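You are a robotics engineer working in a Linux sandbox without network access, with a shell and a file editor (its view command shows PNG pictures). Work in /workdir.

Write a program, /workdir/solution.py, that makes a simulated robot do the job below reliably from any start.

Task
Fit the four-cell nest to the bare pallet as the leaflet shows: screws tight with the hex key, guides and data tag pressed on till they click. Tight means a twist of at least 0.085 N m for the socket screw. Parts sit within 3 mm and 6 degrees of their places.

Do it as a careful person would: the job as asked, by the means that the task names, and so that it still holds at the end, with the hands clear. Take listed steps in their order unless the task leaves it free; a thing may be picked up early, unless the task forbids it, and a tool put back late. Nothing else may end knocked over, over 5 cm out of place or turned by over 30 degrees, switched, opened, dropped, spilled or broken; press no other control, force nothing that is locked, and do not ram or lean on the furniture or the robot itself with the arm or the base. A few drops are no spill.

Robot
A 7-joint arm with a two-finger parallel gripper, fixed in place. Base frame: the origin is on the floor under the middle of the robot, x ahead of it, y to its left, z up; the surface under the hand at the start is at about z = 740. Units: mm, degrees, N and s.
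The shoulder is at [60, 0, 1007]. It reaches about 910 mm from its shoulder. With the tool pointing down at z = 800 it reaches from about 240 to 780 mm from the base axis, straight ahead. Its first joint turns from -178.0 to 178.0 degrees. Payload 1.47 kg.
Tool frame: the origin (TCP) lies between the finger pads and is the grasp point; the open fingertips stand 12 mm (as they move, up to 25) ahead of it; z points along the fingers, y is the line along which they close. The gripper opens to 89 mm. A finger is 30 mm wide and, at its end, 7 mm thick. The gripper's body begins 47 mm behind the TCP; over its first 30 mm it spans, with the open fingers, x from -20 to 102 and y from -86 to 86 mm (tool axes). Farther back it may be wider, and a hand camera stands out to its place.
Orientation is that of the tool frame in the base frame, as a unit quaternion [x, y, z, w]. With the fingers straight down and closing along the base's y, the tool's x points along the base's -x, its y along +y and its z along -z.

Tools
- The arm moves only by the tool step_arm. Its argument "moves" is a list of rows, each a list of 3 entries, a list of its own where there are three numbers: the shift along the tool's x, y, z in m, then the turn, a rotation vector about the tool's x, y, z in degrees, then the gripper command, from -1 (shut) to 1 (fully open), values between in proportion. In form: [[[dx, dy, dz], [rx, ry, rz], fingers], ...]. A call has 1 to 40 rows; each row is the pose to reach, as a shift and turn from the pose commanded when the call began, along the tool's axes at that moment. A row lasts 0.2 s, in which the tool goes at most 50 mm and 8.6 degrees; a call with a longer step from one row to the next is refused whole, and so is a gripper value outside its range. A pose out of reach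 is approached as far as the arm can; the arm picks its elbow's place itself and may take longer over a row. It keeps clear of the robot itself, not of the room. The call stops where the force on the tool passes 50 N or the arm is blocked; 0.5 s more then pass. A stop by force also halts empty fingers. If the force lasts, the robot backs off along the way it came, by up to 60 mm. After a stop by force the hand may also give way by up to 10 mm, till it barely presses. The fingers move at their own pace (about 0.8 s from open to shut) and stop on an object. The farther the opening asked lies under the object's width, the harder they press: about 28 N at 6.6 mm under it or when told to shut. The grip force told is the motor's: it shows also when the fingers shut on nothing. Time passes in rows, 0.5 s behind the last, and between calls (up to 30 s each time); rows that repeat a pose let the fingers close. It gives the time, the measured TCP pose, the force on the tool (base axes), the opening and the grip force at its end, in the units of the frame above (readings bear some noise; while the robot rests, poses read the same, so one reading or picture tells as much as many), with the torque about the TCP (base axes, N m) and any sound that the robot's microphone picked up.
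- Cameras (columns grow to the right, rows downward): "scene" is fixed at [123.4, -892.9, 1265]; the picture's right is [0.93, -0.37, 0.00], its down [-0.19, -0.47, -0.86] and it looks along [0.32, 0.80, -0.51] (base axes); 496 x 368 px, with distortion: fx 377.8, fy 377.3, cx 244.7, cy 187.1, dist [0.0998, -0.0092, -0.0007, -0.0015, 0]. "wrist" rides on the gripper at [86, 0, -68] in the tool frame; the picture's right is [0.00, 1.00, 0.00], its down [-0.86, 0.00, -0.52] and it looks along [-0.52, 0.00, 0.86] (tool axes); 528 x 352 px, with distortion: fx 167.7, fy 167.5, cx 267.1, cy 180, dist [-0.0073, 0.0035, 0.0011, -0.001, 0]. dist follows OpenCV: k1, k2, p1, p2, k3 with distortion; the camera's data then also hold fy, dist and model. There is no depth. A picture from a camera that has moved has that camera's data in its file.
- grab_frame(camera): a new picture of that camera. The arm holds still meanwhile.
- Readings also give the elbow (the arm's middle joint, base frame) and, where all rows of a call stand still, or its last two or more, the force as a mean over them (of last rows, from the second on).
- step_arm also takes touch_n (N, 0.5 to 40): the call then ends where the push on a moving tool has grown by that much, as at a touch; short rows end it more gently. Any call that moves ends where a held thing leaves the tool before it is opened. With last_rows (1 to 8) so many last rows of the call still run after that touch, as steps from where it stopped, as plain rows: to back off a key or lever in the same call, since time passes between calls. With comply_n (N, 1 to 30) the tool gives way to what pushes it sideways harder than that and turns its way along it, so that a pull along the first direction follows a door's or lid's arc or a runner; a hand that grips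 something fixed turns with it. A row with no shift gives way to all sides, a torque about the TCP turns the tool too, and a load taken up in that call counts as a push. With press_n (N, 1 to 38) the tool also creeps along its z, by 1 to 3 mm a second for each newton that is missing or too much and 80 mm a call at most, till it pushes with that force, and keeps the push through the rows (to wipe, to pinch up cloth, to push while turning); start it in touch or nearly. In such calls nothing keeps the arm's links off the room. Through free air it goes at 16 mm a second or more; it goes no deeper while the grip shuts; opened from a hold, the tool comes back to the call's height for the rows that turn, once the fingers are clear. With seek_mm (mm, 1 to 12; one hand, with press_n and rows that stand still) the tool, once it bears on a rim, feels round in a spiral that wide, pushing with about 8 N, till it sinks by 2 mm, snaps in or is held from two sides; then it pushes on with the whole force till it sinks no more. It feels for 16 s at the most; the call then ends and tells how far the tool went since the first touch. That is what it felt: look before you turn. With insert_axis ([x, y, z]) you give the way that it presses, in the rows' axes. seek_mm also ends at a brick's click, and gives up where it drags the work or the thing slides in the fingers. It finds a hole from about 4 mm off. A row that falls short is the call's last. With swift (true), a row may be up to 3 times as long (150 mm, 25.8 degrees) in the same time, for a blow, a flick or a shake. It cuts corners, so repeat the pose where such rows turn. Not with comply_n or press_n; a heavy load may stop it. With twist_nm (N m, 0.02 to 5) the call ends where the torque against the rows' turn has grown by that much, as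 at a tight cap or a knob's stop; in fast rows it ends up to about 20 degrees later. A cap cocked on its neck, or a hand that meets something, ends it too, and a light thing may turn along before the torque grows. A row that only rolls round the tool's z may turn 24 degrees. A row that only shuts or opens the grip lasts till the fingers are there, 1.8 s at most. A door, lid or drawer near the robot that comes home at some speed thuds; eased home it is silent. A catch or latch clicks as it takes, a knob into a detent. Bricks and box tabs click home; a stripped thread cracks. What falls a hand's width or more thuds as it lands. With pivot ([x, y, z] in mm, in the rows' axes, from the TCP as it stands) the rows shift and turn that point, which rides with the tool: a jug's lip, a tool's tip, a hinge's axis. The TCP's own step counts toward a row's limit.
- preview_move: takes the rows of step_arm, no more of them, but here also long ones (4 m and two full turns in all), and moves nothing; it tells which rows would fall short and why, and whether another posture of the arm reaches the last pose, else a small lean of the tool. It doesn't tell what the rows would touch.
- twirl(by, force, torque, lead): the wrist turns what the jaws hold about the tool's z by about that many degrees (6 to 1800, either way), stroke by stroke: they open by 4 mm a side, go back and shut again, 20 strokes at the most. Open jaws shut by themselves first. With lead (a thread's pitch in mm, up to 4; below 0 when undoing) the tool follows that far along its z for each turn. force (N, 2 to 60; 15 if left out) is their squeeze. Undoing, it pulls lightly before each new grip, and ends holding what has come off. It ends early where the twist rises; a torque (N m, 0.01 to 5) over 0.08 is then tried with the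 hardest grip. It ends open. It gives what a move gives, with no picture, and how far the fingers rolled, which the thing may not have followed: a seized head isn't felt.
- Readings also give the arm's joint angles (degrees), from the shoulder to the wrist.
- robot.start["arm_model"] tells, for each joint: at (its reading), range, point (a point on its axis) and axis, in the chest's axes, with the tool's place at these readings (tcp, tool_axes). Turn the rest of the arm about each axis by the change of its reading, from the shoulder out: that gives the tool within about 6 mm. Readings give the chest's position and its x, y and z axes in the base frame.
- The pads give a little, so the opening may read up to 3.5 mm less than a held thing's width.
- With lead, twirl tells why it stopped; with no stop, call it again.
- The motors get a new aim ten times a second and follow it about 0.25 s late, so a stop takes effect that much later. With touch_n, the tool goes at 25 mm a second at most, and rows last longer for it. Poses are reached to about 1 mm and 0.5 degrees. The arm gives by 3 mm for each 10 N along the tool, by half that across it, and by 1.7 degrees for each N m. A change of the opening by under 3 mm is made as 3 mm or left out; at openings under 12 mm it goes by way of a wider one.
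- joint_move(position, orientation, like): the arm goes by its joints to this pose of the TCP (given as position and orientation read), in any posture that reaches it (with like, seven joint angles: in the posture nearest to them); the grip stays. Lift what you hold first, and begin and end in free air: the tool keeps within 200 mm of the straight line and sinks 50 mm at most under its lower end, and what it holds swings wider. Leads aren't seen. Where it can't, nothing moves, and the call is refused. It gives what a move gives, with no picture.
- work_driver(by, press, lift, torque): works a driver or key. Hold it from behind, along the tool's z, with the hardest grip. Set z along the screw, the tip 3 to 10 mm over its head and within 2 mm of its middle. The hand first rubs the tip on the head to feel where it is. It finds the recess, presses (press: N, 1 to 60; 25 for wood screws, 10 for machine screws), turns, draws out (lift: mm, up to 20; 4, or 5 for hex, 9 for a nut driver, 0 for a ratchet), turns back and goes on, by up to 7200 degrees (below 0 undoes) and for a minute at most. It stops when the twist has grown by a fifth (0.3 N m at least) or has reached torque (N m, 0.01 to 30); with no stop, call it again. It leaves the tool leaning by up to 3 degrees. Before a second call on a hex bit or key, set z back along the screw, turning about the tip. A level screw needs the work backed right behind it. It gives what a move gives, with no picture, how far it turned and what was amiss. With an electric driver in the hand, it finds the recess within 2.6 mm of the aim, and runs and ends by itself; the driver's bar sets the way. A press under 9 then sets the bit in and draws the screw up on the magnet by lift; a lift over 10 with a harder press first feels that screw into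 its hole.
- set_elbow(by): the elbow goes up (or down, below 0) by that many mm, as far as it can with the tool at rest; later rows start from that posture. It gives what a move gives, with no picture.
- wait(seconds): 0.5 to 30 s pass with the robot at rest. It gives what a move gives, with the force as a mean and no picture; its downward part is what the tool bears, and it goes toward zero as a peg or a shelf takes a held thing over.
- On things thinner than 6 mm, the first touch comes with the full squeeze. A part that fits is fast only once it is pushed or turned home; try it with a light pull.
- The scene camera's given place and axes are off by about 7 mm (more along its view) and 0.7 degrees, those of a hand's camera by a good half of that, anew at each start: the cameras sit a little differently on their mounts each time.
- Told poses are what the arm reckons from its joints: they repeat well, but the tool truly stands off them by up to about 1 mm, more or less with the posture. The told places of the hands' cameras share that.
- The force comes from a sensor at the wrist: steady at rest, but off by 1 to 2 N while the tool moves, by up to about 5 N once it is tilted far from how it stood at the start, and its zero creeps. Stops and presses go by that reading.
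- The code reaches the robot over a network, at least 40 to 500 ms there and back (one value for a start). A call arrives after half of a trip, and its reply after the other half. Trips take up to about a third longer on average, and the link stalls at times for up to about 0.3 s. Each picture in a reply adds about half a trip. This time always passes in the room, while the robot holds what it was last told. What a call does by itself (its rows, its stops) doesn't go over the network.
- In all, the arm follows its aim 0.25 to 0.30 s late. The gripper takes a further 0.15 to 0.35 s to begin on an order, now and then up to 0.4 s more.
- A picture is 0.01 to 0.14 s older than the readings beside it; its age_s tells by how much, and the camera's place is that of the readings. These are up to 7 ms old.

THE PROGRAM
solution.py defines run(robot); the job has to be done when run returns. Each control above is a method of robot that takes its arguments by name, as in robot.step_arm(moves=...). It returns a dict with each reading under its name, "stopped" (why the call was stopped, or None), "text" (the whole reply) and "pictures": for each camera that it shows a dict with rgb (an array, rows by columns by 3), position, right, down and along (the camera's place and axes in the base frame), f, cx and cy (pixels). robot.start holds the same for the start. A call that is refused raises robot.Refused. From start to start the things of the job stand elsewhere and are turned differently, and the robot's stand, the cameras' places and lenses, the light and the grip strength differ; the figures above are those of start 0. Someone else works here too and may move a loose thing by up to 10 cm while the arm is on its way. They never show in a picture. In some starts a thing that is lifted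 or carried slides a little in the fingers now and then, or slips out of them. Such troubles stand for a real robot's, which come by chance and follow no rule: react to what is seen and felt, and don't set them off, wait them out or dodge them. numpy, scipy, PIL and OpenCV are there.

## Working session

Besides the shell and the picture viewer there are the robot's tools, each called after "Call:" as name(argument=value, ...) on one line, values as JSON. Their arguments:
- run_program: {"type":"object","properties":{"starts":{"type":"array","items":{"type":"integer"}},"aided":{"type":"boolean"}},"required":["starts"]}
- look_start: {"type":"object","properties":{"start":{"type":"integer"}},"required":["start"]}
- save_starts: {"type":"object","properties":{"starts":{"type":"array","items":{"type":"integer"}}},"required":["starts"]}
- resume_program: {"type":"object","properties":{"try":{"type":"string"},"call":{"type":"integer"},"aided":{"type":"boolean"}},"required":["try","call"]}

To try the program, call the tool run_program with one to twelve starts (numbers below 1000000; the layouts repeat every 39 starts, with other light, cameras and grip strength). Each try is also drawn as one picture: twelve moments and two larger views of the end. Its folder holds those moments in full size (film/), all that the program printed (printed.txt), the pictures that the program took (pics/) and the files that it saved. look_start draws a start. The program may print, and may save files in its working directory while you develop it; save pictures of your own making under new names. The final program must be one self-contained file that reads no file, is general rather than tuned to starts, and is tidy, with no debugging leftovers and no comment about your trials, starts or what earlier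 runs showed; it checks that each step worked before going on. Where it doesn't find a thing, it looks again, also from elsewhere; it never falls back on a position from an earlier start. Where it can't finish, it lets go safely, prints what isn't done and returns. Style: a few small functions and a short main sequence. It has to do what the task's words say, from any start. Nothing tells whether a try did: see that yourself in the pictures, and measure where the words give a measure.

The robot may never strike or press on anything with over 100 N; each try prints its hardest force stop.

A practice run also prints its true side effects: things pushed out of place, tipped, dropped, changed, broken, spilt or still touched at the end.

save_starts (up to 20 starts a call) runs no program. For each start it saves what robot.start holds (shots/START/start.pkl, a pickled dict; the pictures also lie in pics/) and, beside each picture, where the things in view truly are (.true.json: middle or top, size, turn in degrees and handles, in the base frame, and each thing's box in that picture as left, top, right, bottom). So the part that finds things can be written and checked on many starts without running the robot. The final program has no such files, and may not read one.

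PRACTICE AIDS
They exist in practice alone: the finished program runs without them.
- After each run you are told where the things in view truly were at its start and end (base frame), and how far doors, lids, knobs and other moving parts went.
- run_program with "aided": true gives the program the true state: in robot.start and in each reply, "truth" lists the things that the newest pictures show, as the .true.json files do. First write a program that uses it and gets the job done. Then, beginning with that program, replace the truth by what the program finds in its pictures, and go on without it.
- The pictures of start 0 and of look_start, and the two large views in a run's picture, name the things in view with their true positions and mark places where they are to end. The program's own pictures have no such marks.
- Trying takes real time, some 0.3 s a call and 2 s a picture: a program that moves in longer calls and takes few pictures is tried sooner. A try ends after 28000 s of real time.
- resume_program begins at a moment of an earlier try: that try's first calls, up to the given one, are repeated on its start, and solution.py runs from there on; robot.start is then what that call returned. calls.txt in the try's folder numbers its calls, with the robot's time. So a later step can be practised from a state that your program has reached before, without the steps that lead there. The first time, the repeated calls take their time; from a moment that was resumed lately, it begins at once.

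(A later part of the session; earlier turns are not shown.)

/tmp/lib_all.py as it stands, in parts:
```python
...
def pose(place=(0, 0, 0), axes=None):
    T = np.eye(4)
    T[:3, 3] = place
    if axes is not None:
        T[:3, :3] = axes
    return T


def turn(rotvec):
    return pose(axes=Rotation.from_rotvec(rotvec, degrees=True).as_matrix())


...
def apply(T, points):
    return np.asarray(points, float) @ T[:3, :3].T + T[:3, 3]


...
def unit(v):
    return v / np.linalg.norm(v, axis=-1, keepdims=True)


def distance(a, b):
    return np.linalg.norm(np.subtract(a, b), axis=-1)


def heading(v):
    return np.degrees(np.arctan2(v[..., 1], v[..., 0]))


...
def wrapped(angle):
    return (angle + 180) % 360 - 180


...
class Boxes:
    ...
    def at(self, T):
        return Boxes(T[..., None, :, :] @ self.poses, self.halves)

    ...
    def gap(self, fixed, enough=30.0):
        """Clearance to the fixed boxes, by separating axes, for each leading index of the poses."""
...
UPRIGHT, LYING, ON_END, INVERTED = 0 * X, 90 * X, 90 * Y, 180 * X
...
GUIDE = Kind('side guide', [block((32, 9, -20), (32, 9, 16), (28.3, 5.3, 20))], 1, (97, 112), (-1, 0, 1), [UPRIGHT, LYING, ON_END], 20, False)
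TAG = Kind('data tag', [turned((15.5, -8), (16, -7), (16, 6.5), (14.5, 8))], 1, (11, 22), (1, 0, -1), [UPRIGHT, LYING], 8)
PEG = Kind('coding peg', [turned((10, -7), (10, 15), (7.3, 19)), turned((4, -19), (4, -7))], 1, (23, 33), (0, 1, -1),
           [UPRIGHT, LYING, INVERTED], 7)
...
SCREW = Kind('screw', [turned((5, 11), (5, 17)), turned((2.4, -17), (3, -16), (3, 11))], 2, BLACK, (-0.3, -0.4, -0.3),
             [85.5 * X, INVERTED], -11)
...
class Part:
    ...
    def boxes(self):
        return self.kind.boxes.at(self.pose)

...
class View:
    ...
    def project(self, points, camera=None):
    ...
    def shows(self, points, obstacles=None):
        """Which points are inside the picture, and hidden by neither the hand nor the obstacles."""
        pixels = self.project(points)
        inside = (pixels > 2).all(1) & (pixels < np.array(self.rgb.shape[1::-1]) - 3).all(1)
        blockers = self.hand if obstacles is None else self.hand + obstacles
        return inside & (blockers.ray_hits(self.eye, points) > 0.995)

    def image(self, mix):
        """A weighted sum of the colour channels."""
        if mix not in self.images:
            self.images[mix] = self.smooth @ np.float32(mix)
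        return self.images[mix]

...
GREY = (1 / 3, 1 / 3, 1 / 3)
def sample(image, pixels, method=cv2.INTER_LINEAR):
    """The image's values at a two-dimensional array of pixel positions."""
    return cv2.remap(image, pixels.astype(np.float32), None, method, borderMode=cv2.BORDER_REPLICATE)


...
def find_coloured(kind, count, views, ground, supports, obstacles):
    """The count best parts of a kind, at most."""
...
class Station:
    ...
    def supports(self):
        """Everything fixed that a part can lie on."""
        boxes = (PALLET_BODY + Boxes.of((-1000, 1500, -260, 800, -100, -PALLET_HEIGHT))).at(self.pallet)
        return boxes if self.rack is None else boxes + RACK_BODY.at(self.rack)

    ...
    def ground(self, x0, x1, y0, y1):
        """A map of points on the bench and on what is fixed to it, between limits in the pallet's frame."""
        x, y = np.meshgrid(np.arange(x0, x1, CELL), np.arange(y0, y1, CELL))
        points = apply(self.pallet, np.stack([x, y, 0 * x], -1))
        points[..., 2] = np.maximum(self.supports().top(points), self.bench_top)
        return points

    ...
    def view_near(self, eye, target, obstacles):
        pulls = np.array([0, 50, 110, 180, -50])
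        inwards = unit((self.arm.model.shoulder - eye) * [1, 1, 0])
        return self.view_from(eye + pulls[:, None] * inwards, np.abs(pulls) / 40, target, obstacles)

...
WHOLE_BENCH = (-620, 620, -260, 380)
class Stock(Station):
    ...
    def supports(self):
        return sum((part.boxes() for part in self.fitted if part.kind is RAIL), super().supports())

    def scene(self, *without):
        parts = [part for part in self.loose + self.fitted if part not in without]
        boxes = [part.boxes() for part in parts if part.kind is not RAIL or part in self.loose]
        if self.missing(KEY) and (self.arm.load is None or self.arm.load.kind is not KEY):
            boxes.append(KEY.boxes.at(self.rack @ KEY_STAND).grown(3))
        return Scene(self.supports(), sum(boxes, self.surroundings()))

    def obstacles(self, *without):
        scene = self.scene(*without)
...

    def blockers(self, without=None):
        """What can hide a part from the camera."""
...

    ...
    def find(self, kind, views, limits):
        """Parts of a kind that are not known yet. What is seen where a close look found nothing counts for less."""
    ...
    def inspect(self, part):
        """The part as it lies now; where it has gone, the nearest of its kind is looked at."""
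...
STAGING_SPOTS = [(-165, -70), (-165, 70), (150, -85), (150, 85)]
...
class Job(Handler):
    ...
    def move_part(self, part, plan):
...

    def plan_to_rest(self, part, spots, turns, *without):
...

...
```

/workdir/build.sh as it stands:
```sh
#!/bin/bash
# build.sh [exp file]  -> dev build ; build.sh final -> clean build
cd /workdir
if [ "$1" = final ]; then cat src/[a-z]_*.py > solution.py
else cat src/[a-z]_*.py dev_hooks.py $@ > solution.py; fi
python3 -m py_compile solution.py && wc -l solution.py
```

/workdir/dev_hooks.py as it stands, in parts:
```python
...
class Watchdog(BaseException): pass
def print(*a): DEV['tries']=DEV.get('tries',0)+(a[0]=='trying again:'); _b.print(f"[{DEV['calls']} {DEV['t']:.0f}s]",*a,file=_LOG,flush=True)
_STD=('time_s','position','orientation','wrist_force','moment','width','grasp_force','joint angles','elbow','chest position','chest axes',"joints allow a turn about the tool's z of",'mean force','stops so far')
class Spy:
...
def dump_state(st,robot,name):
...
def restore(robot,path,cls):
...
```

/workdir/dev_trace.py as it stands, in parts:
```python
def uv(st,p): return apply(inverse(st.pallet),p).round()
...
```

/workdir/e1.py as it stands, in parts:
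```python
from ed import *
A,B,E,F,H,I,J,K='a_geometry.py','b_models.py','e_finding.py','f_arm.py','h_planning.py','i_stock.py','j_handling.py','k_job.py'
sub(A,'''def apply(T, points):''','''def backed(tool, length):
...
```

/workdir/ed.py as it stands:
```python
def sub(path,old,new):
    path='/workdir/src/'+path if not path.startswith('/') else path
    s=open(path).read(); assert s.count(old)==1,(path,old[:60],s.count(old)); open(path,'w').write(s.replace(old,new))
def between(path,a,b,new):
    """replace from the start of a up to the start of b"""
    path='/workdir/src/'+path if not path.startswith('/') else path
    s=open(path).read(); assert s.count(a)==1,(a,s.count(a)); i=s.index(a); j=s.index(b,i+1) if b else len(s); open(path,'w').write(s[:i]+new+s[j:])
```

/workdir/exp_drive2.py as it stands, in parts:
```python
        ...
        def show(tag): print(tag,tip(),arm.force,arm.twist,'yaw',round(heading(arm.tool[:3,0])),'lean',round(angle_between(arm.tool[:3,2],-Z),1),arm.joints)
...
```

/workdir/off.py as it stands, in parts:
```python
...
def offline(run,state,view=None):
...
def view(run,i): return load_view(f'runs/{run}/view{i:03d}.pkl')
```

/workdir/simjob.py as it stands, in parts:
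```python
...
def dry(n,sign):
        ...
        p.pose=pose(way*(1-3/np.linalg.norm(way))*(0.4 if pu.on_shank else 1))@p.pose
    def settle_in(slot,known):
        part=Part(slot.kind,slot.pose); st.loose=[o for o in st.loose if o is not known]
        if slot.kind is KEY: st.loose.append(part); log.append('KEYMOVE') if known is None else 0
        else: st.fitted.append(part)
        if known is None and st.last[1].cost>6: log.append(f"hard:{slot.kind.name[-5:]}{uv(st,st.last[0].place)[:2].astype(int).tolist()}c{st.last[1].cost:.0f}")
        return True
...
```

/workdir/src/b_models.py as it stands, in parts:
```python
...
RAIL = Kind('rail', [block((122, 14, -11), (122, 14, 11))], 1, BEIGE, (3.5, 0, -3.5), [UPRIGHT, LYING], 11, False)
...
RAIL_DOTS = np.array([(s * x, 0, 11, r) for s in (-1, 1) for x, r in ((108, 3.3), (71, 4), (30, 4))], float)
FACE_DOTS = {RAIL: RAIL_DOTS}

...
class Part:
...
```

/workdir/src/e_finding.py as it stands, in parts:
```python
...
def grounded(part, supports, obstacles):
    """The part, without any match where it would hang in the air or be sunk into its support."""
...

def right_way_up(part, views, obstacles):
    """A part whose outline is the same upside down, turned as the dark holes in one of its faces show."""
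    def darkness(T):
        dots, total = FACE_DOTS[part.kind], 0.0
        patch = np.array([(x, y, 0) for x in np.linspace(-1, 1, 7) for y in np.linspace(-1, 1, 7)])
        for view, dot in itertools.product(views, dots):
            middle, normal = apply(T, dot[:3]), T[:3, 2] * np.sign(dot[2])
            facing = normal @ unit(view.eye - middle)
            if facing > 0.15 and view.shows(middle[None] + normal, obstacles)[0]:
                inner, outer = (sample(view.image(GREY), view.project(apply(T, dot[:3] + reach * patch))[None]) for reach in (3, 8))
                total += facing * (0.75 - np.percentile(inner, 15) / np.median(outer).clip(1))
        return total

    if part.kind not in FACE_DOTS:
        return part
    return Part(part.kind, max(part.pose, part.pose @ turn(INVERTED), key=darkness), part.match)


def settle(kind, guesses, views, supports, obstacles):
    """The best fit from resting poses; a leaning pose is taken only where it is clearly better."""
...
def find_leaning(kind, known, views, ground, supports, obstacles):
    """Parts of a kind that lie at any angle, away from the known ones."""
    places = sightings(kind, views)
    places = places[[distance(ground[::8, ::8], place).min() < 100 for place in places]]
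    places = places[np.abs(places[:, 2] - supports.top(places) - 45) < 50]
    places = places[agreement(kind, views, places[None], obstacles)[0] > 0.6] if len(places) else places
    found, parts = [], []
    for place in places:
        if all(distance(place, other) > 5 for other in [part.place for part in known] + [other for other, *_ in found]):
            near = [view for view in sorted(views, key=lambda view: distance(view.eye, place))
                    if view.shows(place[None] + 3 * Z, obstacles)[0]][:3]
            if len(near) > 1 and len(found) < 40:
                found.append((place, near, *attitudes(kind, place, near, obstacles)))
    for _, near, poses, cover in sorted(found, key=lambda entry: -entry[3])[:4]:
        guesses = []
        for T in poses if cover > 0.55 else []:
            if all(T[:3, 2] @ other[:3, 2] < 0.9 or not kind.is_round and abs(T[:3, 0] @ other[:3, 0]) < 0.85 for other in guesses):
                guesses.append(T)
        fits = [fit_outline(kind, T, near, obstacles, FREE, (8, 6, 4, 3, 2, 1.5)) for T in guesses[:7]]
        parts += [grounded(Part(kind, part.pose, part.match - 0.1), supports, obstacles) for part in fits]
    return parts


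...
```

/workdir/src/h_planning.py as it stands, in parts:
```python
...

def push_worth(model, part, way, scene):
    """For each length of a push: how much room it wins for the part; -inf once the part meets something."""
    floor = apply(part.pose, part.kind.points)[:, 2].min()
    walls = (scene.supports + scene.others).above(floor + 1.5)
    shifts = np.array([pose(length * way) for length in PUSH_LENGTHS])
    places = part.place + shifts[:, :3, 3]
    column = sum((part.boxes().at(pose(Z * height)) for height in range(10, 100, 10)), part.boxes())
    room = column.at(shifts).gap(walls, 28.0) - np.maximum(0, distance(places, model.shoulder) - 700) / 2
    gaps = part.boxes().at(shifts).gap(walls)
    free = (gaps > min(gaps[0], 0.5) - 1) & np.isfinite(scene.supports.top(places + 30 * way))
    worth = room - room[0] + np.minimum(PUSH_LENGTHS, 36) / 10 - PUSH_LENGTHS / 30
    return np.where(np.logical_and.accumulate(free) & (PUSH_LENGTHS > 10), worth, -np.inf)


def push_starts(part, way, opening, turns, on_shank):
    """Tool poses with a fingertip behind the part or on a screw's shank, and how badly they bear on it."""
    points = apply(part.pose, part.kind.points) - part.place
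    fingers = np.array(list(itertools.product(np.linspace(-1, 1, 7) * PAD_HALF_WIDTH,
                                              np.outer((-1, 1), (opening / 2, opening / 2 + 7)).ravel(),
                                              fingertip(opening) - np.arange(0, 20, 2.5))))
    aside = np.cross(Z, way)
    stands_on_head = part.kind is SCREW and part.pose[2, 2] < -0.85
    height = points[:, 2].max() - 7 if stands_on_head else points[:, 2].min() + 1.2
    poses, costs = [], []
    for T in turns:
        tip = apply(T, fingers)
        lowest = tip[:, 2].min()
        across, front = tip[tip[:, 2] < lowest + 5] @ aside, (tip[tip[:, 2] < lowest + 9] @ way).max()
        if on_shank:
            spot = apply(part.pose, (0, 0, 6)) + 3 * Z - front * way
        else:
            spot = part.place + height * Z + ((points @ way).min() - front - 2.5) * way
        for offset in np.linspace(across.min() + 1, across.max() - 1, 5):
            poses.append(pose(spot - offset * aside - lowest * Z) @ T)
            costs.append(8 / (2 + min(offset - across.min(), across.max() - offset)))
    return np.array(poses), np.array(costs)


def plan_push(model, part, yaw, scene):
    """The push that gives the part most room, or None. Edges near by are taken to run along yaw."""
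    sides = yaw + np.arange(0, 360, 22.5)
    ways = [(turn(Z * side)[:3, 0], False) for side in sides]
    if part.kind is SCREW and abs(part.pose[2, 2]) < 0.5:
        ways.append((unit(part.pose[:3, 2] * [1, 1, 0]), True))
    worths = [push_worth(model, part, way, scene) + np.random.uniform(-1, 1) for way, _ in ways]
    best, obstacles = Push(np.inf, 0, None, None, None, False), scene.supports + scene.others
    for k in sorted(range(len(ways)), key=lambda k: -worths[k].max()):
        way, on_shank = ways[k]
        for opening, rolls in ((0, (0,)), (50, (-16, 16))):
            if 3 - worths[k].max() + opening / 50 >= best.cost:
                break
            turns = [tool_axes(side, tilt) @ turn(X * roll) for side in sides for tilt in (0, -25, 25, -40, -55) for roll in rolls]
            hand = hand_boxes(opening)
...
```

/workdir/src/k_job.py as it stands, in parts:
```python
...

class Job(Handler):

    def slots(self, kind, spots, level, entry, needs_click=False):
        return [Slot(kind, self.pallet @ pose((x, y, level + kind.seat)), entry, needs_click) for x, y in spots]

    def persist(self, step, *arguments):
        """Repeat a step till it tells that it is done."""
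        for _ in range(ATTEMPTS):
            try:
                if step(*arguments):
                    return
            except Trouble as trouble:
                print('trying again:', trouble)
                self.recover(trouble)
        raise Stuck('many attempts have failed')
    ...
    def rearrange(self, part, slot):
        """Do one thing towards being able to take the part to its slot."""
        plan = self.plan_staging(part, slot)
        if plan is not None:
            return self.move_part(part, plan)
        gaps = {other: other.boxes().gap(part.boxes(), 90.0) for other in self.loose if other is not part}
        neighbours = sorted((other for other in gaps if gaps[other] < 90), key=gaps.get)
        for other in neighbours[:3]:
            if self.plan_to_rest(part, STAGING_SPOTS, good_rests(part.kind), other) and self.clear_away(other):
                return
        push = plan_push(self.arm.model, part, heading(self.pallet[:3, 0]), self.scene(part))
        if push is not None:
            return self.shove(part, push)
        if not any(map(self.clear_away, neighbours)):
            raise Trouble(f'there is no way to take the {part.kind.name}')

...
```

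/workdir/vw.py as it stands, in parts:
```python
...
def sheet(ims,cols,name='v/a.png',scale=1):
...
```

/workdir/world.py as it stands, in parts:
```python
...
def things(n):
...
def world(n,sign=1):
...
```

```bash
cd /workdir && sleep 60; cat sim_a.txt sim_b.txt | grep -v "^trying" | sort -n | sed 's/stage:guide[^ ]* //g' | cut -c1-330
```

```text
1 1 30 stage:screw[373, 191]w10c2 -184]w64c4 2
3 1 40 stage:screw[306, -112]w34c4 stage:screw[336, 90]w10c3 -176]w64c3 -178]w64c2 4
8 1 39 stage:screw[80, 152]w10c3 stage:screw[457, -3]w10c4 -180]w64c3 3
9 1 42 stage:screw[276, -188]w10c1 stage:screw[360, -57]w10c4 stage: post[479, -82]w16c1 3
10 1 42 hard:screw[309, 219]c6 stage:screw[69, -162]w10c1 stage:screw[252, -80]w10c6 -179]w64c4 -175]w64c4 5
11 1 50 stage:screw[253, -65]w10c0 stage:screw[359, -32]w10c0 -180]w64c1 -218]w64c3 stage:g peg[327, -142]w20c3 5
12 1 36 stage:screw[235, -46]w35c10 -182]w64c3 2
13 1 68 PUSH:screw[244, -93][0, -39] -180]w64c1 stage:screw[337, 137]w10c0 -212]w64c2 -185]w64c4 5
14 1 42 stage:screw[289, -115]w10c7 stage:screw[103, -187]w10c2 stage:screw[419, 46]w10c2 -170]w64c1 -197]w64c2 5
16 1 22 stage:screw[157, -192]w10c0 -178]w64c3 2
17 1 26 stage:screw[323, 90]w10c1 -226]w64c3 2
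18 1 278 stage:screw[336, -125]w34c5 stage:screw[479, -33]w10c0 -211]w64c3 TROUBLE TROUBLE TROUBLE TROUBLE TROUBLE TROUBLE TROUBLE TROUBLE TROUBLE TROUBLE TROUBLE 20
20 1 49 stage:screw[252, -93]w10c4 stage:screw[405, -42]w10c4 -177]w64c4 -180]w64c1 stage:g peg[456, -54]w20c0 5
21 1 35 stage:screw[365, 11]w10c2 -232]w64c1 stage: post[298, -136]w16c0 3
22 1 35 -177]w64c5 -167]w64c1 2
23 1 24 stage:screw[279, -190]w10c0 -196]w64c4 2
24 1 40 stage:screw[255, -88]w10c4 stage: post[272, 94]w16c0 2
25 1 25 stage:screw[53, 153]w10c2 -182]w64c4 -178]w64c3 3
26 1 40 -161]w64c1 -234]w64c3 2
27 1 33 -192]w64c3 1
28 1 42 stage:screw[276, 175]w10c3 -183]w64c4 stage:g peg[464, 83]w20c2 3
29 1 34 hard:screw[196, -173]c6 stage:screw[185, -231]w10c0 -153]w64c4 stage: post[461, -56]w16c3 4
30 1 46 stage:screw[257, -105]w10c2 KEYMOVE stage:screw[379, 88]w10c3 KEYMOVE -187]w64c3 5
31 1 25 hard:screw[257, -22]c6 -177]w64c3 2
32 1 31 -178]w64c3 1
33 1 230 stage:screw[161, -178]w10c0 stage:screw[93, -216]w10c1 stage:screw[259, 211]w17c9 -162]w64c1 -211]w64c1 PUSH:g peg[372, -21][-6, 14] KEYMOVE PUSH:g peg[367, -10][0, -21] PUSH:g peg[367, -28][0, 21] PUSH:g peg[367, -10][0, -21] PUSH:g peg[367, -28][0, -21] PUSH:g peg[367, -46][0, 39] PUSH:g peg[367, -10][0, -21] PUSH:g p
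35 1 40 stage:screw[225, -191]w10c1 -193]w64c3 2
37 no truth list index out of range
```

```bash
cd /workdir && cat sim_a.txt | grep -v "^trying" | tail -5 | cut -c1-300; grep "^trying" sim_a.txt | sort | uniq -c; cat > t11.py <<'EOF'
from world import *
for n in (18,33):
    st,l=world(n,1); print(n,l,st.pallet[:3,3],heading(st.pallet[:3,0]),'leaf',uv(st,st.leaflet[:3,3]),heading(st.leaflet[:3,0])-heading(st.pallet[:3,0]))
    print([(p.kind.name[-5:],uv(st,p.place).astype(int).tolist(),(p.pose[:3,2]@st.pallet[:3,:3]).round(1).tolist(),round(wrapped(heading(p.pose[:3,0])-heading(st.pallet[:3,0])))) for p in st.loose if p.kind in (GUIDE,PEG,TAG)])
    print([t for t in things(n) if t['name'] in('coding peg','side guide')])
EOF
python3 t11.py; python3 -c "
import cv2,numpy as np
ims=[cv2.imread(f'shots/{n}/pics/000_scene.png') for n in (18,33)]
cv2.imwrite('v/a.png',cv2.resize(np.hstack(ims),None,fx=1.5,fy=1.5,interpolation=cv2.INTER_CUBIC))"
```

```text
24 1 40 stage:screw[255, -88]w10c4 stage: post[272, 94]w16c0 2
26 1 40 stage:guide[-63, -161]w64c1 stage:guide[5, -234]w64c3 2
28 1 42 stage:screw[276, 175]w10c3 stage:guide[-139, -183]w64c4 stage:g peg[464, 83]w20c2 3
30 1 46 stage:screw[257, -105]w10c2 KEYMOVE stage:screw[379, 88]w10c3 KEYMOVE stage:guide[55, -187]w64c3 5
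32 1 31 stage:guide[119, -178]w64c3 1
     16 trying again: there is no way to take the coding peg
18 False [380. 387. 770.] -45.00000000000001 leaf [  0. 200. -30.] 0.0
[('g peg', [193, 224, -11], [0.0, 0.0, 1.0], 88), ('guide', [274, -211, -21], [-0.8, -0.6, 0.0], -55), ('guide', [357, -180, -21], [1.0, -0.3, 0.0], 73), ('a tag', [-256, -180, -22], [0.0, 0.0, 1.0], 57)]
[{'name': 'coding peg', 'centre': [675.0, 409.0, 759.0], 'size': [20.0, 20.0, 38.0], 'yaw': 43.0, 'tilt': 0, 'foot_top_z': [740.0, 778.0]}, {'name': 'side guide', 'centre': [424.0, 44.0, 749.0], 'size': [64.0, 18.0, 40.0], 'yaw': -100.0, 'tilt': 90, 'foot_top_z': [740.0, 758.0], 'box': [183, 128, 222, 156]}, {'name': 'side guide', 'centre': [505.0, 7.0, 749.0], 'size': [64.0, 18.0, 40.0], 'yaw': 28.0, 'tilt': 90, 'foot_top_z': [740.0, 758.0], 'box': [176, 161, 211, 195]}]
33 False [344. 422. 770.] -45.00000000000001 leaf [  0. 200. -30.] 0.0
[('g peg', [372, -21, -16], [-0.1, 1.0, 0.0], -175), ('guide', [260, -211, -21], [-0.3, -0.9, 0.0], -19), ('guide', [91, -162, -21], [0.2, -1.0, 0.0], 12), ('a tag', [-66, -183, -22], [0.0, 0.0, 1.0], -114)]
[{'name': 'coding peg', 'centre': [592.0, 144.0, 754.0], 'size': [20.0, 20.0, 38.0], 'yaw': 140.0, 'tilt': 90, 'foot_top_z': [742.0, 766.0], 'box': [260, 212, 273, 223]}, {'name': 'side guide', 'centre': [378.0, 89.0, 749.0], 'size': [64.0, 18.0, 40.0], 'yaw': -64.0, 'tilt': 90, 'foot_top_z': [740.0, 758.0], 'box': [220, 123, 257, 154]}, {'name': 'side guide', 'centre': [294.0, 243.0, 749.0], 'size': [64.0, 18.0, 40.0], 'yaw': -33.0, 'tilt': 90, 'foot_top_z': [740.0, 758.0], 'box': [302, 69, 344, 116]}]
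```

```bash
cd /workdir && python3 - <<'EOF'
from ed import *
sub('h_planning.py','''def push_worth(model, part, way, scene):
    """For each length of a push: how much room it wins for the part; -inf once the part meets something."""''','''def push_worth(model, part, way, scene, nooks):
    """For each length of a push: how much room it wins, away from known nooks; -inf once the part meets something."""''')
sub('h_planning.py','''    gaps = part.boxes().at(shifts).gap(walls)
''','''    room -= sum(np.maximum(0, 20 - distance(places, nook)) for nook in nooks)
    gaps = part.boxes().at(shifts).gap(walls)
''')
sub('h_planning.py','def plan_push(model, part, yaw, scene):','def plan_push(model, part, yaw, scene, nooks):')
sub('h_planning.py','push_worth(model, part, way, scene) +','push_worth(model, part, way, scene, nooks) +')
between('h_planning.py','    stands_on_head =','def plan_push','''    bottom, top = points[:, 2].min(), points[:, 2].max()
    heights = {bottom + 1.2: 0}
    if part.kind is SCREW and part.pose[2, 2] < -0.85:
        heights = {top - 7: 0}
    elif part.kind is not SCREW and top - bottom < 24:
        heights[top - 4] = 3
    poses, costs = [], []
    for T, height in itertools.product(turns, heights):
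        tip = apply(T, fingers)
        lowest = tip[:, 2].min()
        across, front = tip[tip[:, 2] < lowest + 5] @ aside, (tip[tip[:, 2] < lowest + 9] @ way).max()
        if on_shank:
            spot = apply(part.pose, (0, 0, 6)) + 3 * Z - front * way
        else:
            spot = part.place + height * Z + ((points @ way).min() - front - 2.5) * way
        for offset in np.linspace(across.min() + 1, across.max() - 1, 5):
            poses.append(pose(spot - offset * aside - lowest * Z) @ T)
            costs.append(heights[height] + 8 / (2 + min(offset - across.min(), across.max() - offset)))
    return np.array(poses), np.array(costs)


''')
sub('k_job.py','''heading(self.pallet[:3, 0]), self.scene(part))
        if push is not None:
''','''heading(self.pallet[:3, 0]), self.scene(part), self.nooks)
        if push is not None:
            self.nooks.append(part.place)
''')
sub('k_job.py','''class Job(Handler):
''','''class Job(Handler):
    """The steps of the job."""

    def __init__(self, arm):
        super().__init__(arm)
        self.nooks = []         # places that parts had to be pushed out of
''')
EOF
export OMP_NUM_THREADS=1 OPENBLAS_NUM_THREADS=1; cat sim_a.txt | grep -v "^trying" | tail -5 | cut -c1-300; pkill -f simjob; (timeout 500 python3 simjob.py "[13,12,8,20]" "[-1]" > sim_a.txt 2>&1 &); timeout 500 python3 simjob.py "[33]" "[1]"; sleep 100; cat sim_a.txt
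```

```text
24 1 40 stage:screw[255, -88]w10c4 stage: post[272, 94]w16c0 2
26 1 40 stage:guide[-63, -161]w64c1 stage:guide[5, -234]w64c3 2
28 1 42 stage:screw[276, 175]w10c3 stage:guide[-139, -183]w64c4 stage:g peg[464, 83]w20c2 3
30 1 46 stage:screw[257, -105]w10c2 KEYMOVE stage:screw[379, 88]w10c3 KEYMOVE stage:guide[55, -187]w64c3 5
32 1 31 stage:guide[119, -178]w64c3 1
33 1 51 stage:screw[161, -178]w10c0 stage:screw[93, -216]w10c1 stage:screw[259, 211]w17c9 stage:guide[91, -162]w64c1 stage:guide[260, -211]w64c1 PUSH:g peg[372, -21][75, 0] stage:g peg[444, -21]w20c0 7
13 -1 49 PUSH:screw[244, -93][0, -39] stage:screw[337, 137]w10c0 stage:screw[510, 42]w10c1 stage:guide[72, -212]w64c2 stage:guide[207, -180]w64c4 5
12 -1 35 PUSH:screw[235, -46][0, -39] PUSH:screw[235, -82][0, -75] stage:guide[-50, -182]w64c3 3
8 -1 27 stage:screw[80, 152]w10c1 stage:screw[384, -37]w10c1 stage:screw[457, -3]w10c1 stage:guide[13, -180]w64c3 4
20 -1 40 stage:screw[252, -93]w34c10 stage:guide[16, -177]w64c4 stage:guide[116, -180]w64c1 stage:g peg[456, -54]w20c0 4
```

```bash
cd /workdir && cat exp_drive.py; python3 -c "
import pickle; S=pickle.load(open('runs/031_start2/state.pkl','rb')); print(S['calls'])"
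cat > exp_tag.py <<'EOF'
def run(robot):
    robot=Spy(robot); st=restore(robot,'/workdir/runs/031_start2/state.pkl',Job)
    try:
        tag=st.inspect([p for p in st.loose if p.kind is TAG][0])
        pl=st.plan_to_rest(tag,STAGING_SPOTS,[LYING]); st.move_part(tag,pl)
        tag=st.loose[-1]; print(tag.pose)
        for s in (1,-1):
            eye=tag.place+s*110*tag.pose[:3,2]+120*Z
            st.view_near(eye,tag.place,st.obstacles())
        tag=st.inspect(tag); print(tag.pose,tag.match)
        pl=st.plan_to_rest(tag,STAGING_SPOTS,[INVERTED]); st.move_part(tag,pl)
        tag=st.inspect(st.loose[-1]); print(tag.pose,tag.match)
        dump_state(st,robot,'state_tag.pkl')
    except Watchdog: pass
EOF
./build.sh dev_trace.py exp_tag.py
```

```text
def run(robot):
    global KEY_PRESS
    robot=Spy(robot); DEV['limit']=1100
    job=restore(robot,'/workdir/runs/023_start4/state230.pkl',Job)
    try:
        for (_, step, slot),KEY_PRESS in zip(steps(job)[6:11],(3,4.5,3,4.5,3)): job.persist(step, slot)
    except Watchdog: pass
2208 solution.pyTraceback (most recent call last):
  File "<string>", line 2, in <module>
    import pickle; S=pickle.load(open('runs/031_start2/state.pkl','rb')); print(S['calls'])
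                                 ~~~~^^^^^^^^^^^^^^^^^^^^^^^^^^^^^^^^^^
FileNotFoundError: [Errno 2] No such file or directory: 'runs/031_start2/state.pkl'
```

```bash
cd /workdir && ls -d runs/03*; python3 -c "
import pickle; S=pickle.load(open('runs/031_start10/state.pkl','rb')); print(S['calls'])"; sed -i 's/031_start2/031_start10/' exp_tag.py; ./build.sh dev_trace.py exp_tag.py; du -sh runs; df -h /workdir | tail -1
```

```text
runs/030_start0
runs/030_start3
runs/030_start5
runs/030_start6
runs/031_start1
runs/031_start10
runs/031_start11
runs/031_start5
runs/031_start6
runs/031_start7
runs/031_start8
runs/031_start9
31
2208 solution.py
6.3G	runs
/dev/vda        252G  7.7G   74G  10% /
```

Call:
resume_program(try="031_start10", call=31, aided=true)

```text
start 10: the program crashed; ended at 85 s after 20 calls; force stops 0; side effects: none; picture: runs/032_start10/film.png
truly, at the start (base frame, mm): nest rail middle [520.0, 338.0, 751.0], turned -3.0 degrees; stop post middle [638.0, -266.0, 756.0], turned 102.0 degrees; stop post middle [349.0, -212.0, 756.0], turned -134.0 degrees; nest rail middle [487.0, 470.0, 751.0], turned 134.0 degrees; stop post middle [389.0, -383.0, 756.0], turned 132.0 degrees; stop post middle [365.0, -249.0, 756.0], turned 170.0 degrees; coding peg middle [690.0, -199.0, 759.0], turned 91.0 degrees; side guide middle [313.0, 107.0, 749.0], turned 17.0 degrees; socket screw middle [412.0, -197.0, 746.0], turned 66.0 degrees; socket screw middle [295.0, -228.0, 744.0], turned 131.0 degrees; side guide middle [317.0, -114.0, 749.0], turned -77.0 degrees; socket screw middle [330.0, -14.0, 744.0], turned -105.0 degrees; socket screw middle [711.0, -254.0, 744.0], turned -174.0 degrees; data tag middle [321.0, 230.0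, 748.0], turned -111.0 degrees; bare pallet middle [492.0, 55.0, 761.0], turned -90.0 degrees; hex key middle [522.0, -335.0, 796.0], turned 0.0 degrees
truly, at the end (base frame, mm): nest rail middle [520.0, 338.0, 751.0], turned -3.0 degrees; stop post middle [638.0, -266.0, 756.0], turned 102.0 degrees; stop post middle [349.0, -212.0, 756.0], turned -134.0 degrees; nest rail middle [487.0, 470.0, 751.0], turned 134.0 degrees; stop post middle [389.0, -383.0, 756.0], turned 132.0 degrees; stop post middle [365.0, -249.0, 756.0], turned 170.0 degrees; coding peg middle [690.0, -199.0, 759.0], turned 91.0 degrees; side guide middle [313.0, 107.0, 749.0], turned 17.0 degrees; socket screw middle [412.0, -197.0, 746.0], turned 66.0 degrees; socket screw middle [295.0, -228.0, 744.0], turned 131.0 degrees; side guide middle [317.0, -114.0, 749.0], turned -77.0 degrees; socket screw middle [330.0, -14.0, 744.0], turned -105.0 degrees; socket screw middle [711.0, -254.0, 744.0], turned -174.0 degrees; data tag middle [561.0, 220.0, 786.0], turned 150.0 degrees; bare pallet middle [492.0, 55.0, 761.0], turned -90.0 degrees; leaflet middle [796.0, 74.0, 873.0], turned -97.0 degrees
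Traceback (most recent call last):
  File "solution.py", line 2203, in run
    st.view_near(eye,tag.place,st.obstacles())
    ~~~~~~~~~~~~^^^^^^^^^^^^^^^^^^^^^^^^^^^^^^
  File "solution.py", line 1098, in view_near
    return self.view_from(eye + pulls[:, None] * inwards, np.abs(pulls) / 40, target, obstacles)
           ~~~~~~~~~~~~~~^^^^^^^^^^^^^^^^^^^^^^^^^^^^^^^^^^^^^^^^^^^^^^^^^^^^^^^^^^^^^^^^^^^^^^^
  File "solution.py", line 1087, in view_from
    arm.travel(tools[i], obstacles, q[i])
    ~~~~~~~~~~^^^^^^^^^^^^^^^^^^^^^^^^^^^
  File "solution.py", line 1014, in travel
    self.swing(stop)
    ~~~~~~~~~~^^^^^^
  File "solution.py", line 992, in swing
    stopped = self.call('joint_move', position=self.aim[:3, 3].tolist(), like=joints.tolist(),
  File "solution.py", line 881, in call
    stopped = self.take(getattr(self.robot, control)(**arguments))
                        ~~~~~~~~~~~~~~~~~~~~~~~~~~~~^^^^^^^^^^^^^
  File "solution.py", line 2119, in g
    if DEV['t']>DEV.get('limit',2400) or DEV.get('tries',0)>DEV.get('maxtries',12): print('WATCHDOG'); raise Watchdog
                                         ^^^^^^^^^^^^^^^^^^^^^^^^^^^^^^^^^^^^^^^^^
ValueError: The truth value of an array with more than one element is ambiguous. Use a.any() or a.all()
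```

```bash
cd /workdir && sed -i "s/print(tag.pose/print('tag',tag.pose/g" exp_tag.py; sed -i "s/(a\[0\]=='trying again:')/(str(a[0])=='trying again:')/" dev_hooks.py; ./build.sh dev_trace.py exp_tag.py
```

```text
2208 solution.py
```

Call:
resume_program(try="031_start10", call=31, aided=true)

```text
start 10: the program ran to its end; ended at 129 s after 48 calls; force stops 0; side effects: none; picture: runs/033_start10/film.png
truly, at the start (base frame, mm): nest rail middle [520.0, 338.0, 751.0], turned -3.0 degrees; stop post middle [638.0, -266.0, 756.0], turned 102.0 degrees; stop post middle [349.0, -212.0, 756.0], turned -134.0 degrees; nest rail middle [487.0, 470.0, 751.0], turned 134.0 degrees; stop post middle [389.0, -383.0, 756.0], turned 132.0 degrees; stop post middle [365.0, -249.0, 756.0], turned 170.0 degrees; coding peg middle [690.0, -199.0, 759.0], turned 91.0 degrees; side guide middle [313.0, 107.0, 749.0], turned 17.0 degrees; socket screw middle [412.0, -197.0, 746.0], turned 66.0 degrees; socket screw middle [295.0, -228.0, 744.0], turned 131.0 degrees; side guide middle [317.0, -114.0, 749.0], turned -77.0 degrees; socket screw middle [330.0, -14.0, 744.0], turned -105.0 degrees; socket screw middle [711.0, -254.0, 744.0], turned -174.0 degrees; data tag middle [321.0, 230.0, 748.0], turned -111.0 degrees; bare pallet middle [492.0, 55.0, 761.0], turned -90.0 degrees; hex key middle [522.0, -335.0, 796.0], turned 0.0 degrees
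truly, at the end (base frame, mm): nest rail middle [520.0, 338.0, 751.0], turned -3.0 degrees; stop post middle [638.0, -266.0, 756.0], turned 102.0 degrees; stop post middle [349.0, -212.0, 756.0], turned -134.0 degrees; nest rail middle [487.0, 470.0, 751.0], turned 134.0 degrees; stop post middle [389.0, -383.0, 756.0], turned 132.0 degrees; stop post middle [365.0, -249.0, 756.0], turned 170.0 degrees; coding peg middle [690.0, -199.0, 759.0], turned 91.0 degrees; side guide middle [313.0, 107.0, 749.0], turned 17.0 degrees; socket screw middle [412.0, -197.0, 746.0], turned 66.0 degrees; socket screw middle [295.0, -228.0, 744.0], turned 131.0 degrees; side guide middle [317.0, -114.0, 749.0], turned -77.0 degrees; socket screw middle [330.0, -14.0, 744.0], turned -105.0 degrees; socket screw middle [711.0, -254.0, 744.0], turned -174.0 degrees; data tag middle [563.0, 220.0, 778.0], turned -98.0 degrees; bare pallet middle [492.0, 55.0, 761.0], turned -90.0 degrees; leaflet middle [796.0, 74.0, 873.0], turned -97.0 degrees
```

```bash
cd /workdir && cat runs/033_start10/log.txt | cut -c1-200; cat > t10.py <<'EOF'
from off import *
ims=[]
for i in range(12):
    try: v=view('033_start10',i)
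    except: break
    t=[t for t in v.truth if t['name']=='data tag'] if v.truth else []
    c=np.array([562,220,782.]) if i>2 else np.array([321,230,748.]); p=v.project(c); h=32; n=240; k=n/(2*h)
    M=np.array([[k,0,n/2-k*p[0]],[0,k,n/2-k*p[1]]]); im=cv2.warpAffine(v.rgb,M,(n,n),flags=cv2.INTER_CUBIC); cv2.putText(im,str(i),(3,14),0,.5,(255,255,0),1); ims.append(im)
sheet(ims,6)
EOF
python3 t10.py
```

```text
[35 57s] take data tag [-175. -171.  -22.] m0.80 cost 3.0 w 32 47 tilts -68 22 to [-165.   70.   16.] view 2
[39 64s]     near 2 [-0.4 -1.4 -0. ] m0.68
[41 68s]     felt -1.4
[44 72s]    width 31.6
[50 83s]     felt 0.1
[52 86s] tag [[ -0.     0.87  -0.5  562.15]
 [ -0.    -0.5   -0.87 220.15]
 [ -1.    -0.     0.   786.14]
 [  0.     0.     0.     1.  ]]
[61 97s]     near 5 [-0.1 -0.3  0.3] m1.00
[61 97s] tag [[ -0.87   0.     0.5  563.39]
 [  0.5    0.     0.87 220.05]
 [ -0.     1.    -0.   786.14]
 [  0.     0.     0.     1.  ]] 0.8321820935818781
[61 97s] take data tag [-165.   71.   16.] m0.83 cost 2.5 w 32 47 tilts 22 -68 to [-165.   70.    8.] view 7
[64 103s]     near 7 [0.7 1.8 0. ] m0.84
[66 107s]     felt None
[68 110s]    width 31.6
[72 118s]     felt -0.4
[79 128s] tag [[ -0.03   1.    -0.   562.74]
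 [ -1.    -0.03  -0.   220.54]
 [ -0.     0.     1.   778.14]
 [  0.     0.     0.     1.  ]] 0.8728206137804416
```

View /workdir/v/a.png

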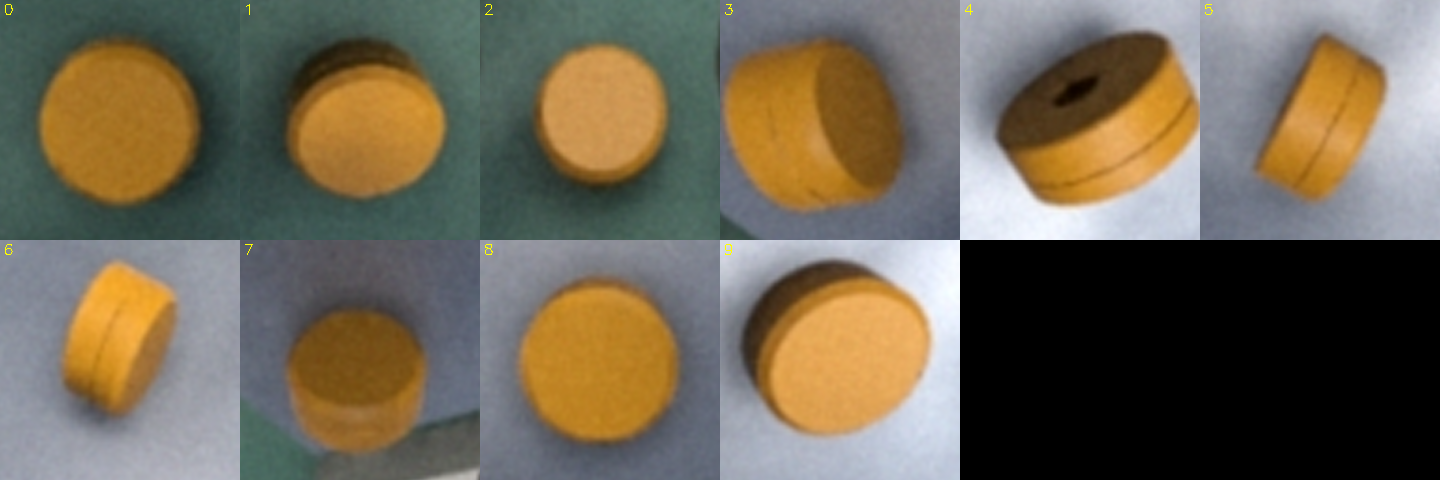

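```bash
cd /workdir && python3 - <<'EOF'
from ed import *
sub('b_models.py','FACE_DOTS = {RAIL: RAIL_DOTS}','FACE_DOTS = {RAIL: RAIL_DOTS, TAG: np.array([(0, 0, -8, 4.0)])}')
sub('e_finding.py','''        parts += [grounded(Part(kind, part.pose, part.match - 0.1), supports, obstacles) for part in fits]
''','''        parts += [right_way_up(grounded(Part(kind, part.pose, part.match - 0.1), supports, obstacles), near, obstacles) for part in fits]
''')
EOF
cat > t10.py <<'EOF'
from off import *
S=pickle.load(open('runs/033_start10/state_tag.pkl','rb'))
st=offline('033_start10','state_tag'); st.loose=[p for p in st.loose if p.kind is not TAG]
for I in ((0,1),(3,4),(5,6),(3,5),(4,5),(6,7),(8,9)):
    V=[view('033_start10',i) for i in I]; t=time.time()
    R=st.find(TAG,V,WHOLE_BENCH); print(I,[(uv(st,p.place),round(p.match,2),p.pose[:3,2].round(1)) for p in R],round(time.time()-t,1))
EOF
python3 t10.py
```

```text
(0, 1) [(array([-175., -171.,  -22.]), np.float64(0.79), array([-0.,  0.,  1.]))] 0.4
(3, 4) [(array([-165.,   71.,   16.]), np.float64(0.9), array([-0.5, -0.9,  0. ]))] 0.3
(5, 6) [(array([-165.,   71.,   16.]), np.float64(0.84), array([-0.5, -0.9,  0. ]))] 0.3
(3, 5) [(array([-165.,   71.,   16.]), np.float64(0.86), array([-0.5, -0.9,  0. ]))] 0.3
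(4, 5) [(array([-165.,   71.,   16.]), np.float64(0.87), array([-0.5, -0.9,  0. ]))] 0.3
(6, 7) [(array([-164.,   71.,   17.]), np.float64(0.84), array([-0.5, -0.9,  0. ]))] 0.3
(8, 9) [(array([-165.,   71.,    8.]), np.float64(0.87), array([-0., -0.,  1.]))] 0.3
```

```bash
cd /workdir && cat > t10.py <<'EOF'
from off import *
import re
def darkness(T,dots,views,obstacles):
    total=0; patch = np.array([(x, y, 0) for x in np.linspace(-1, 1, 7) for y in np.linspace(-1, 1, 7)]); out=[]
    for view, dot in itertools.product(views, dots):
        middle, normal = apply(T, dot[:3]), T[:3, 2] * np.sign(dot[2])
        facing = normal @ unit(view.eye - middle)
        if facing > 0.15 and view.shows(middle[None] + normal, obstacles)[0]:
            inner, outer = (sample(view.image(GREY), view.project(apply(T, dot[:3] + reach * patch))[None]) for reach in (3, 8))
            out.append((round(facing,2),round(float(np.percentile(inner, 15) / np.median(outer).clip(1)),2)))
    return [(float(a),b) for a,b in out]
D=np.array([(18,0,-20,3),(-18,0,-20,3.)])
for run in ('031_start10','031_start11','031_start5','031_start9','030_start0','030_start3'):
    st=offline(run,'state')
    for m in re.finditer(r'take side guide \[(.*?)\].*view (\d+)',open(f'runs/{run}/log.txt').read()):
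        i=int(m[2]); p=np.array(m[1].split(),float); V=[view(run,i-2),view(run,i-1)]
        st.loose=[]; R=find_coloured(GUIDE,1,V,st.ground(p[0]-50,p[0]+50,p[1]-50,p[1]+50),st.supports(),st.blockers())
        if R: T=R[0].pose; print(run,i,round(T[2,2],1),darkness(T,D,V,st.blockers()),'|',darkness(T@turn(INVERTED),D,V,st.blockers()))
EOF
python3 t10.py
```

```text
031_start10 93 0.0 [] | [(0.45, 0.91), (0.46, 0.94)]
031_start10 96 0.0 [(0.43, 0.68), (0.42, 0.51)] | []
031_start10 99 0.0 [] | [(0.4, 0.93), (0.37, 0.94)]
031_start10 104 -0.0 [] | [(0.45, 0.94), (0.43, 0.95)]
031_start10 107 0.0 [(0.23, 0.59), (0.2, 0.53)] | []
031_start10 110 1.0 [] | [(0.95, 1.14), (0.94, 1.06), (0.75, 1.01), (0.82, 0.99)]
031_start11 121 0.0 [] | [(0.41, 0.99), (0.39, 0.94)]
031_start11 126 -0.0 [] | []
031_start11 129 0.0 [] | [(0.44, 0.91), (0.44, 0.9)]
031_start5 105 0.0 [] | [(0.43, 0.9), (0.43, 0.87)]
031_start5 108 0.0 [] | [(0.18, 0.97)]
031_start5 113 0.0 [] | []
031_start5 116 -0.0 [] | []
031_start9 110 1.0 [] | [(0.98, 1.11), (0.89, 1.1), (0.75, 1.02), (0.86, 1.03)]
031_start9 115 0.0 [] | [(0.41, 0.96), (0.42, 0.93)]
031_start9 118 0.0 [(0.32, 0.58), (0.29, 0.59)] | []
031_start9 121 0.0 [(0.32, 0.7), (0.29, 0.59)] | []
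031_start9 124 0.0 [(0.31, 0.6), (0.28, 0.64)] | []
031_start9 127 0.0 [(0.31, 0.62), (0.28, 0.66)] | []
031_start9 130 -0.0 [(0.32, 0.64), (0.29, 0.6)] | []
031_start9 133 0.0 [(0.32, 0.71), (0.29, 0.62)] | []
031_start9 136 0.0 [(0.31, 0.64), (0.29, 0.57)] | []
031_start9 139 0.0 [(0.31, 0.71), (0.28, 0.56)] | []
030_start0 106 -0.0 [] | []
030_start0 109 0.0 [] | [(0.39, 0.94), (0.37, 0.9)]
030_start0 114 -0.0 [] | [(0.15, 0.93), (0.17, 0.93)]
030_start0 117 1.0 [] | [(0.94, 1.08), (0.94, 1.0), (0.81, 0.99), (0.74, 1.0)]
030_start3 101 0.0 [(0.17, 0.83), (0.17, 0.73)] | [(0.44, 0.79), (0.43, 0.88)]
030_start3 104 0.0 [] | [(0.42, 0.93), (0.42, 0.95)]
030_start3 109 -0.0 [] | []
030_start3 112 0.0 [(0.42, 0.73), (0.42, 0.71)] | []
```

```bash
cd /workdir && python3 - <<'EOF'
from ed import *
sub('b_models.py','FACE_DOTS = {RAIL: RAIL_DOTS, TAG: np.array([(0, 0, -8, 4.0)])}','FACE_DOTS = {RAIL: RAIL_DOTS[:, :3], GUIDE: np.array([(-18, 0, -20), (18, 0, -20)]), TAG: np.array([(0, 0, -8)])}')
between('e_finding.py','def right_way_up','def settle','''def right_way_up(part, views, obstacles):
    """A part whose outline is much the same upside down, turned as the dark holes in one of its faces show."""
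    patch = np.array([[(x, y, 0) for x in np.linspace(-1, 1, 7)] for y in np.linspace(-1, 1, 7)])

    def darkness(T):
        total = 0.0
        for view, dot in itertools.product(views, FACE_DOTS.get(part.kind, [])):
            middle, normal = apply(T, dot), T[:3, 2] * np.sign(dot[2])
            facing = normal @ unit(view.eye - middle)
            if facing > 0.15 and view.shows(middle[None] + normal, obstacles)[0]:
                hole, face = (sample(view.image(GREY), view.project(apply(T, dot + reach * patch))) for reach in (3, 8))
                total += facing * (0.8 - np.percentile(hole, 15) / max(np.median(face), 1))
        return total

    flipped = part.pose @ turn(INVERTED)
    return Part(part.kind, flipped, part.match) if darkness(flipped) > darkness(part.pose) + 0.03 else part


''')
EOF
sed -i "s/DEV.get('limit',2400)/DEV.get('limit',2500)/; s/DEV.get('maxtries',12)/DEV.get('maxtries',14)/" dev_hooks.py; cat exp_full.py; ./build.sh dev_trace.py exp_full.py; rm -rf src_034; cp -r src src_034; python3 -m pyflakes solution.py 2>/dev/null | head
```

```text
_run=run
def run(robot):
    try: _run(Spy(robot))
    except Watchdog: pass
2198 solution.py
```

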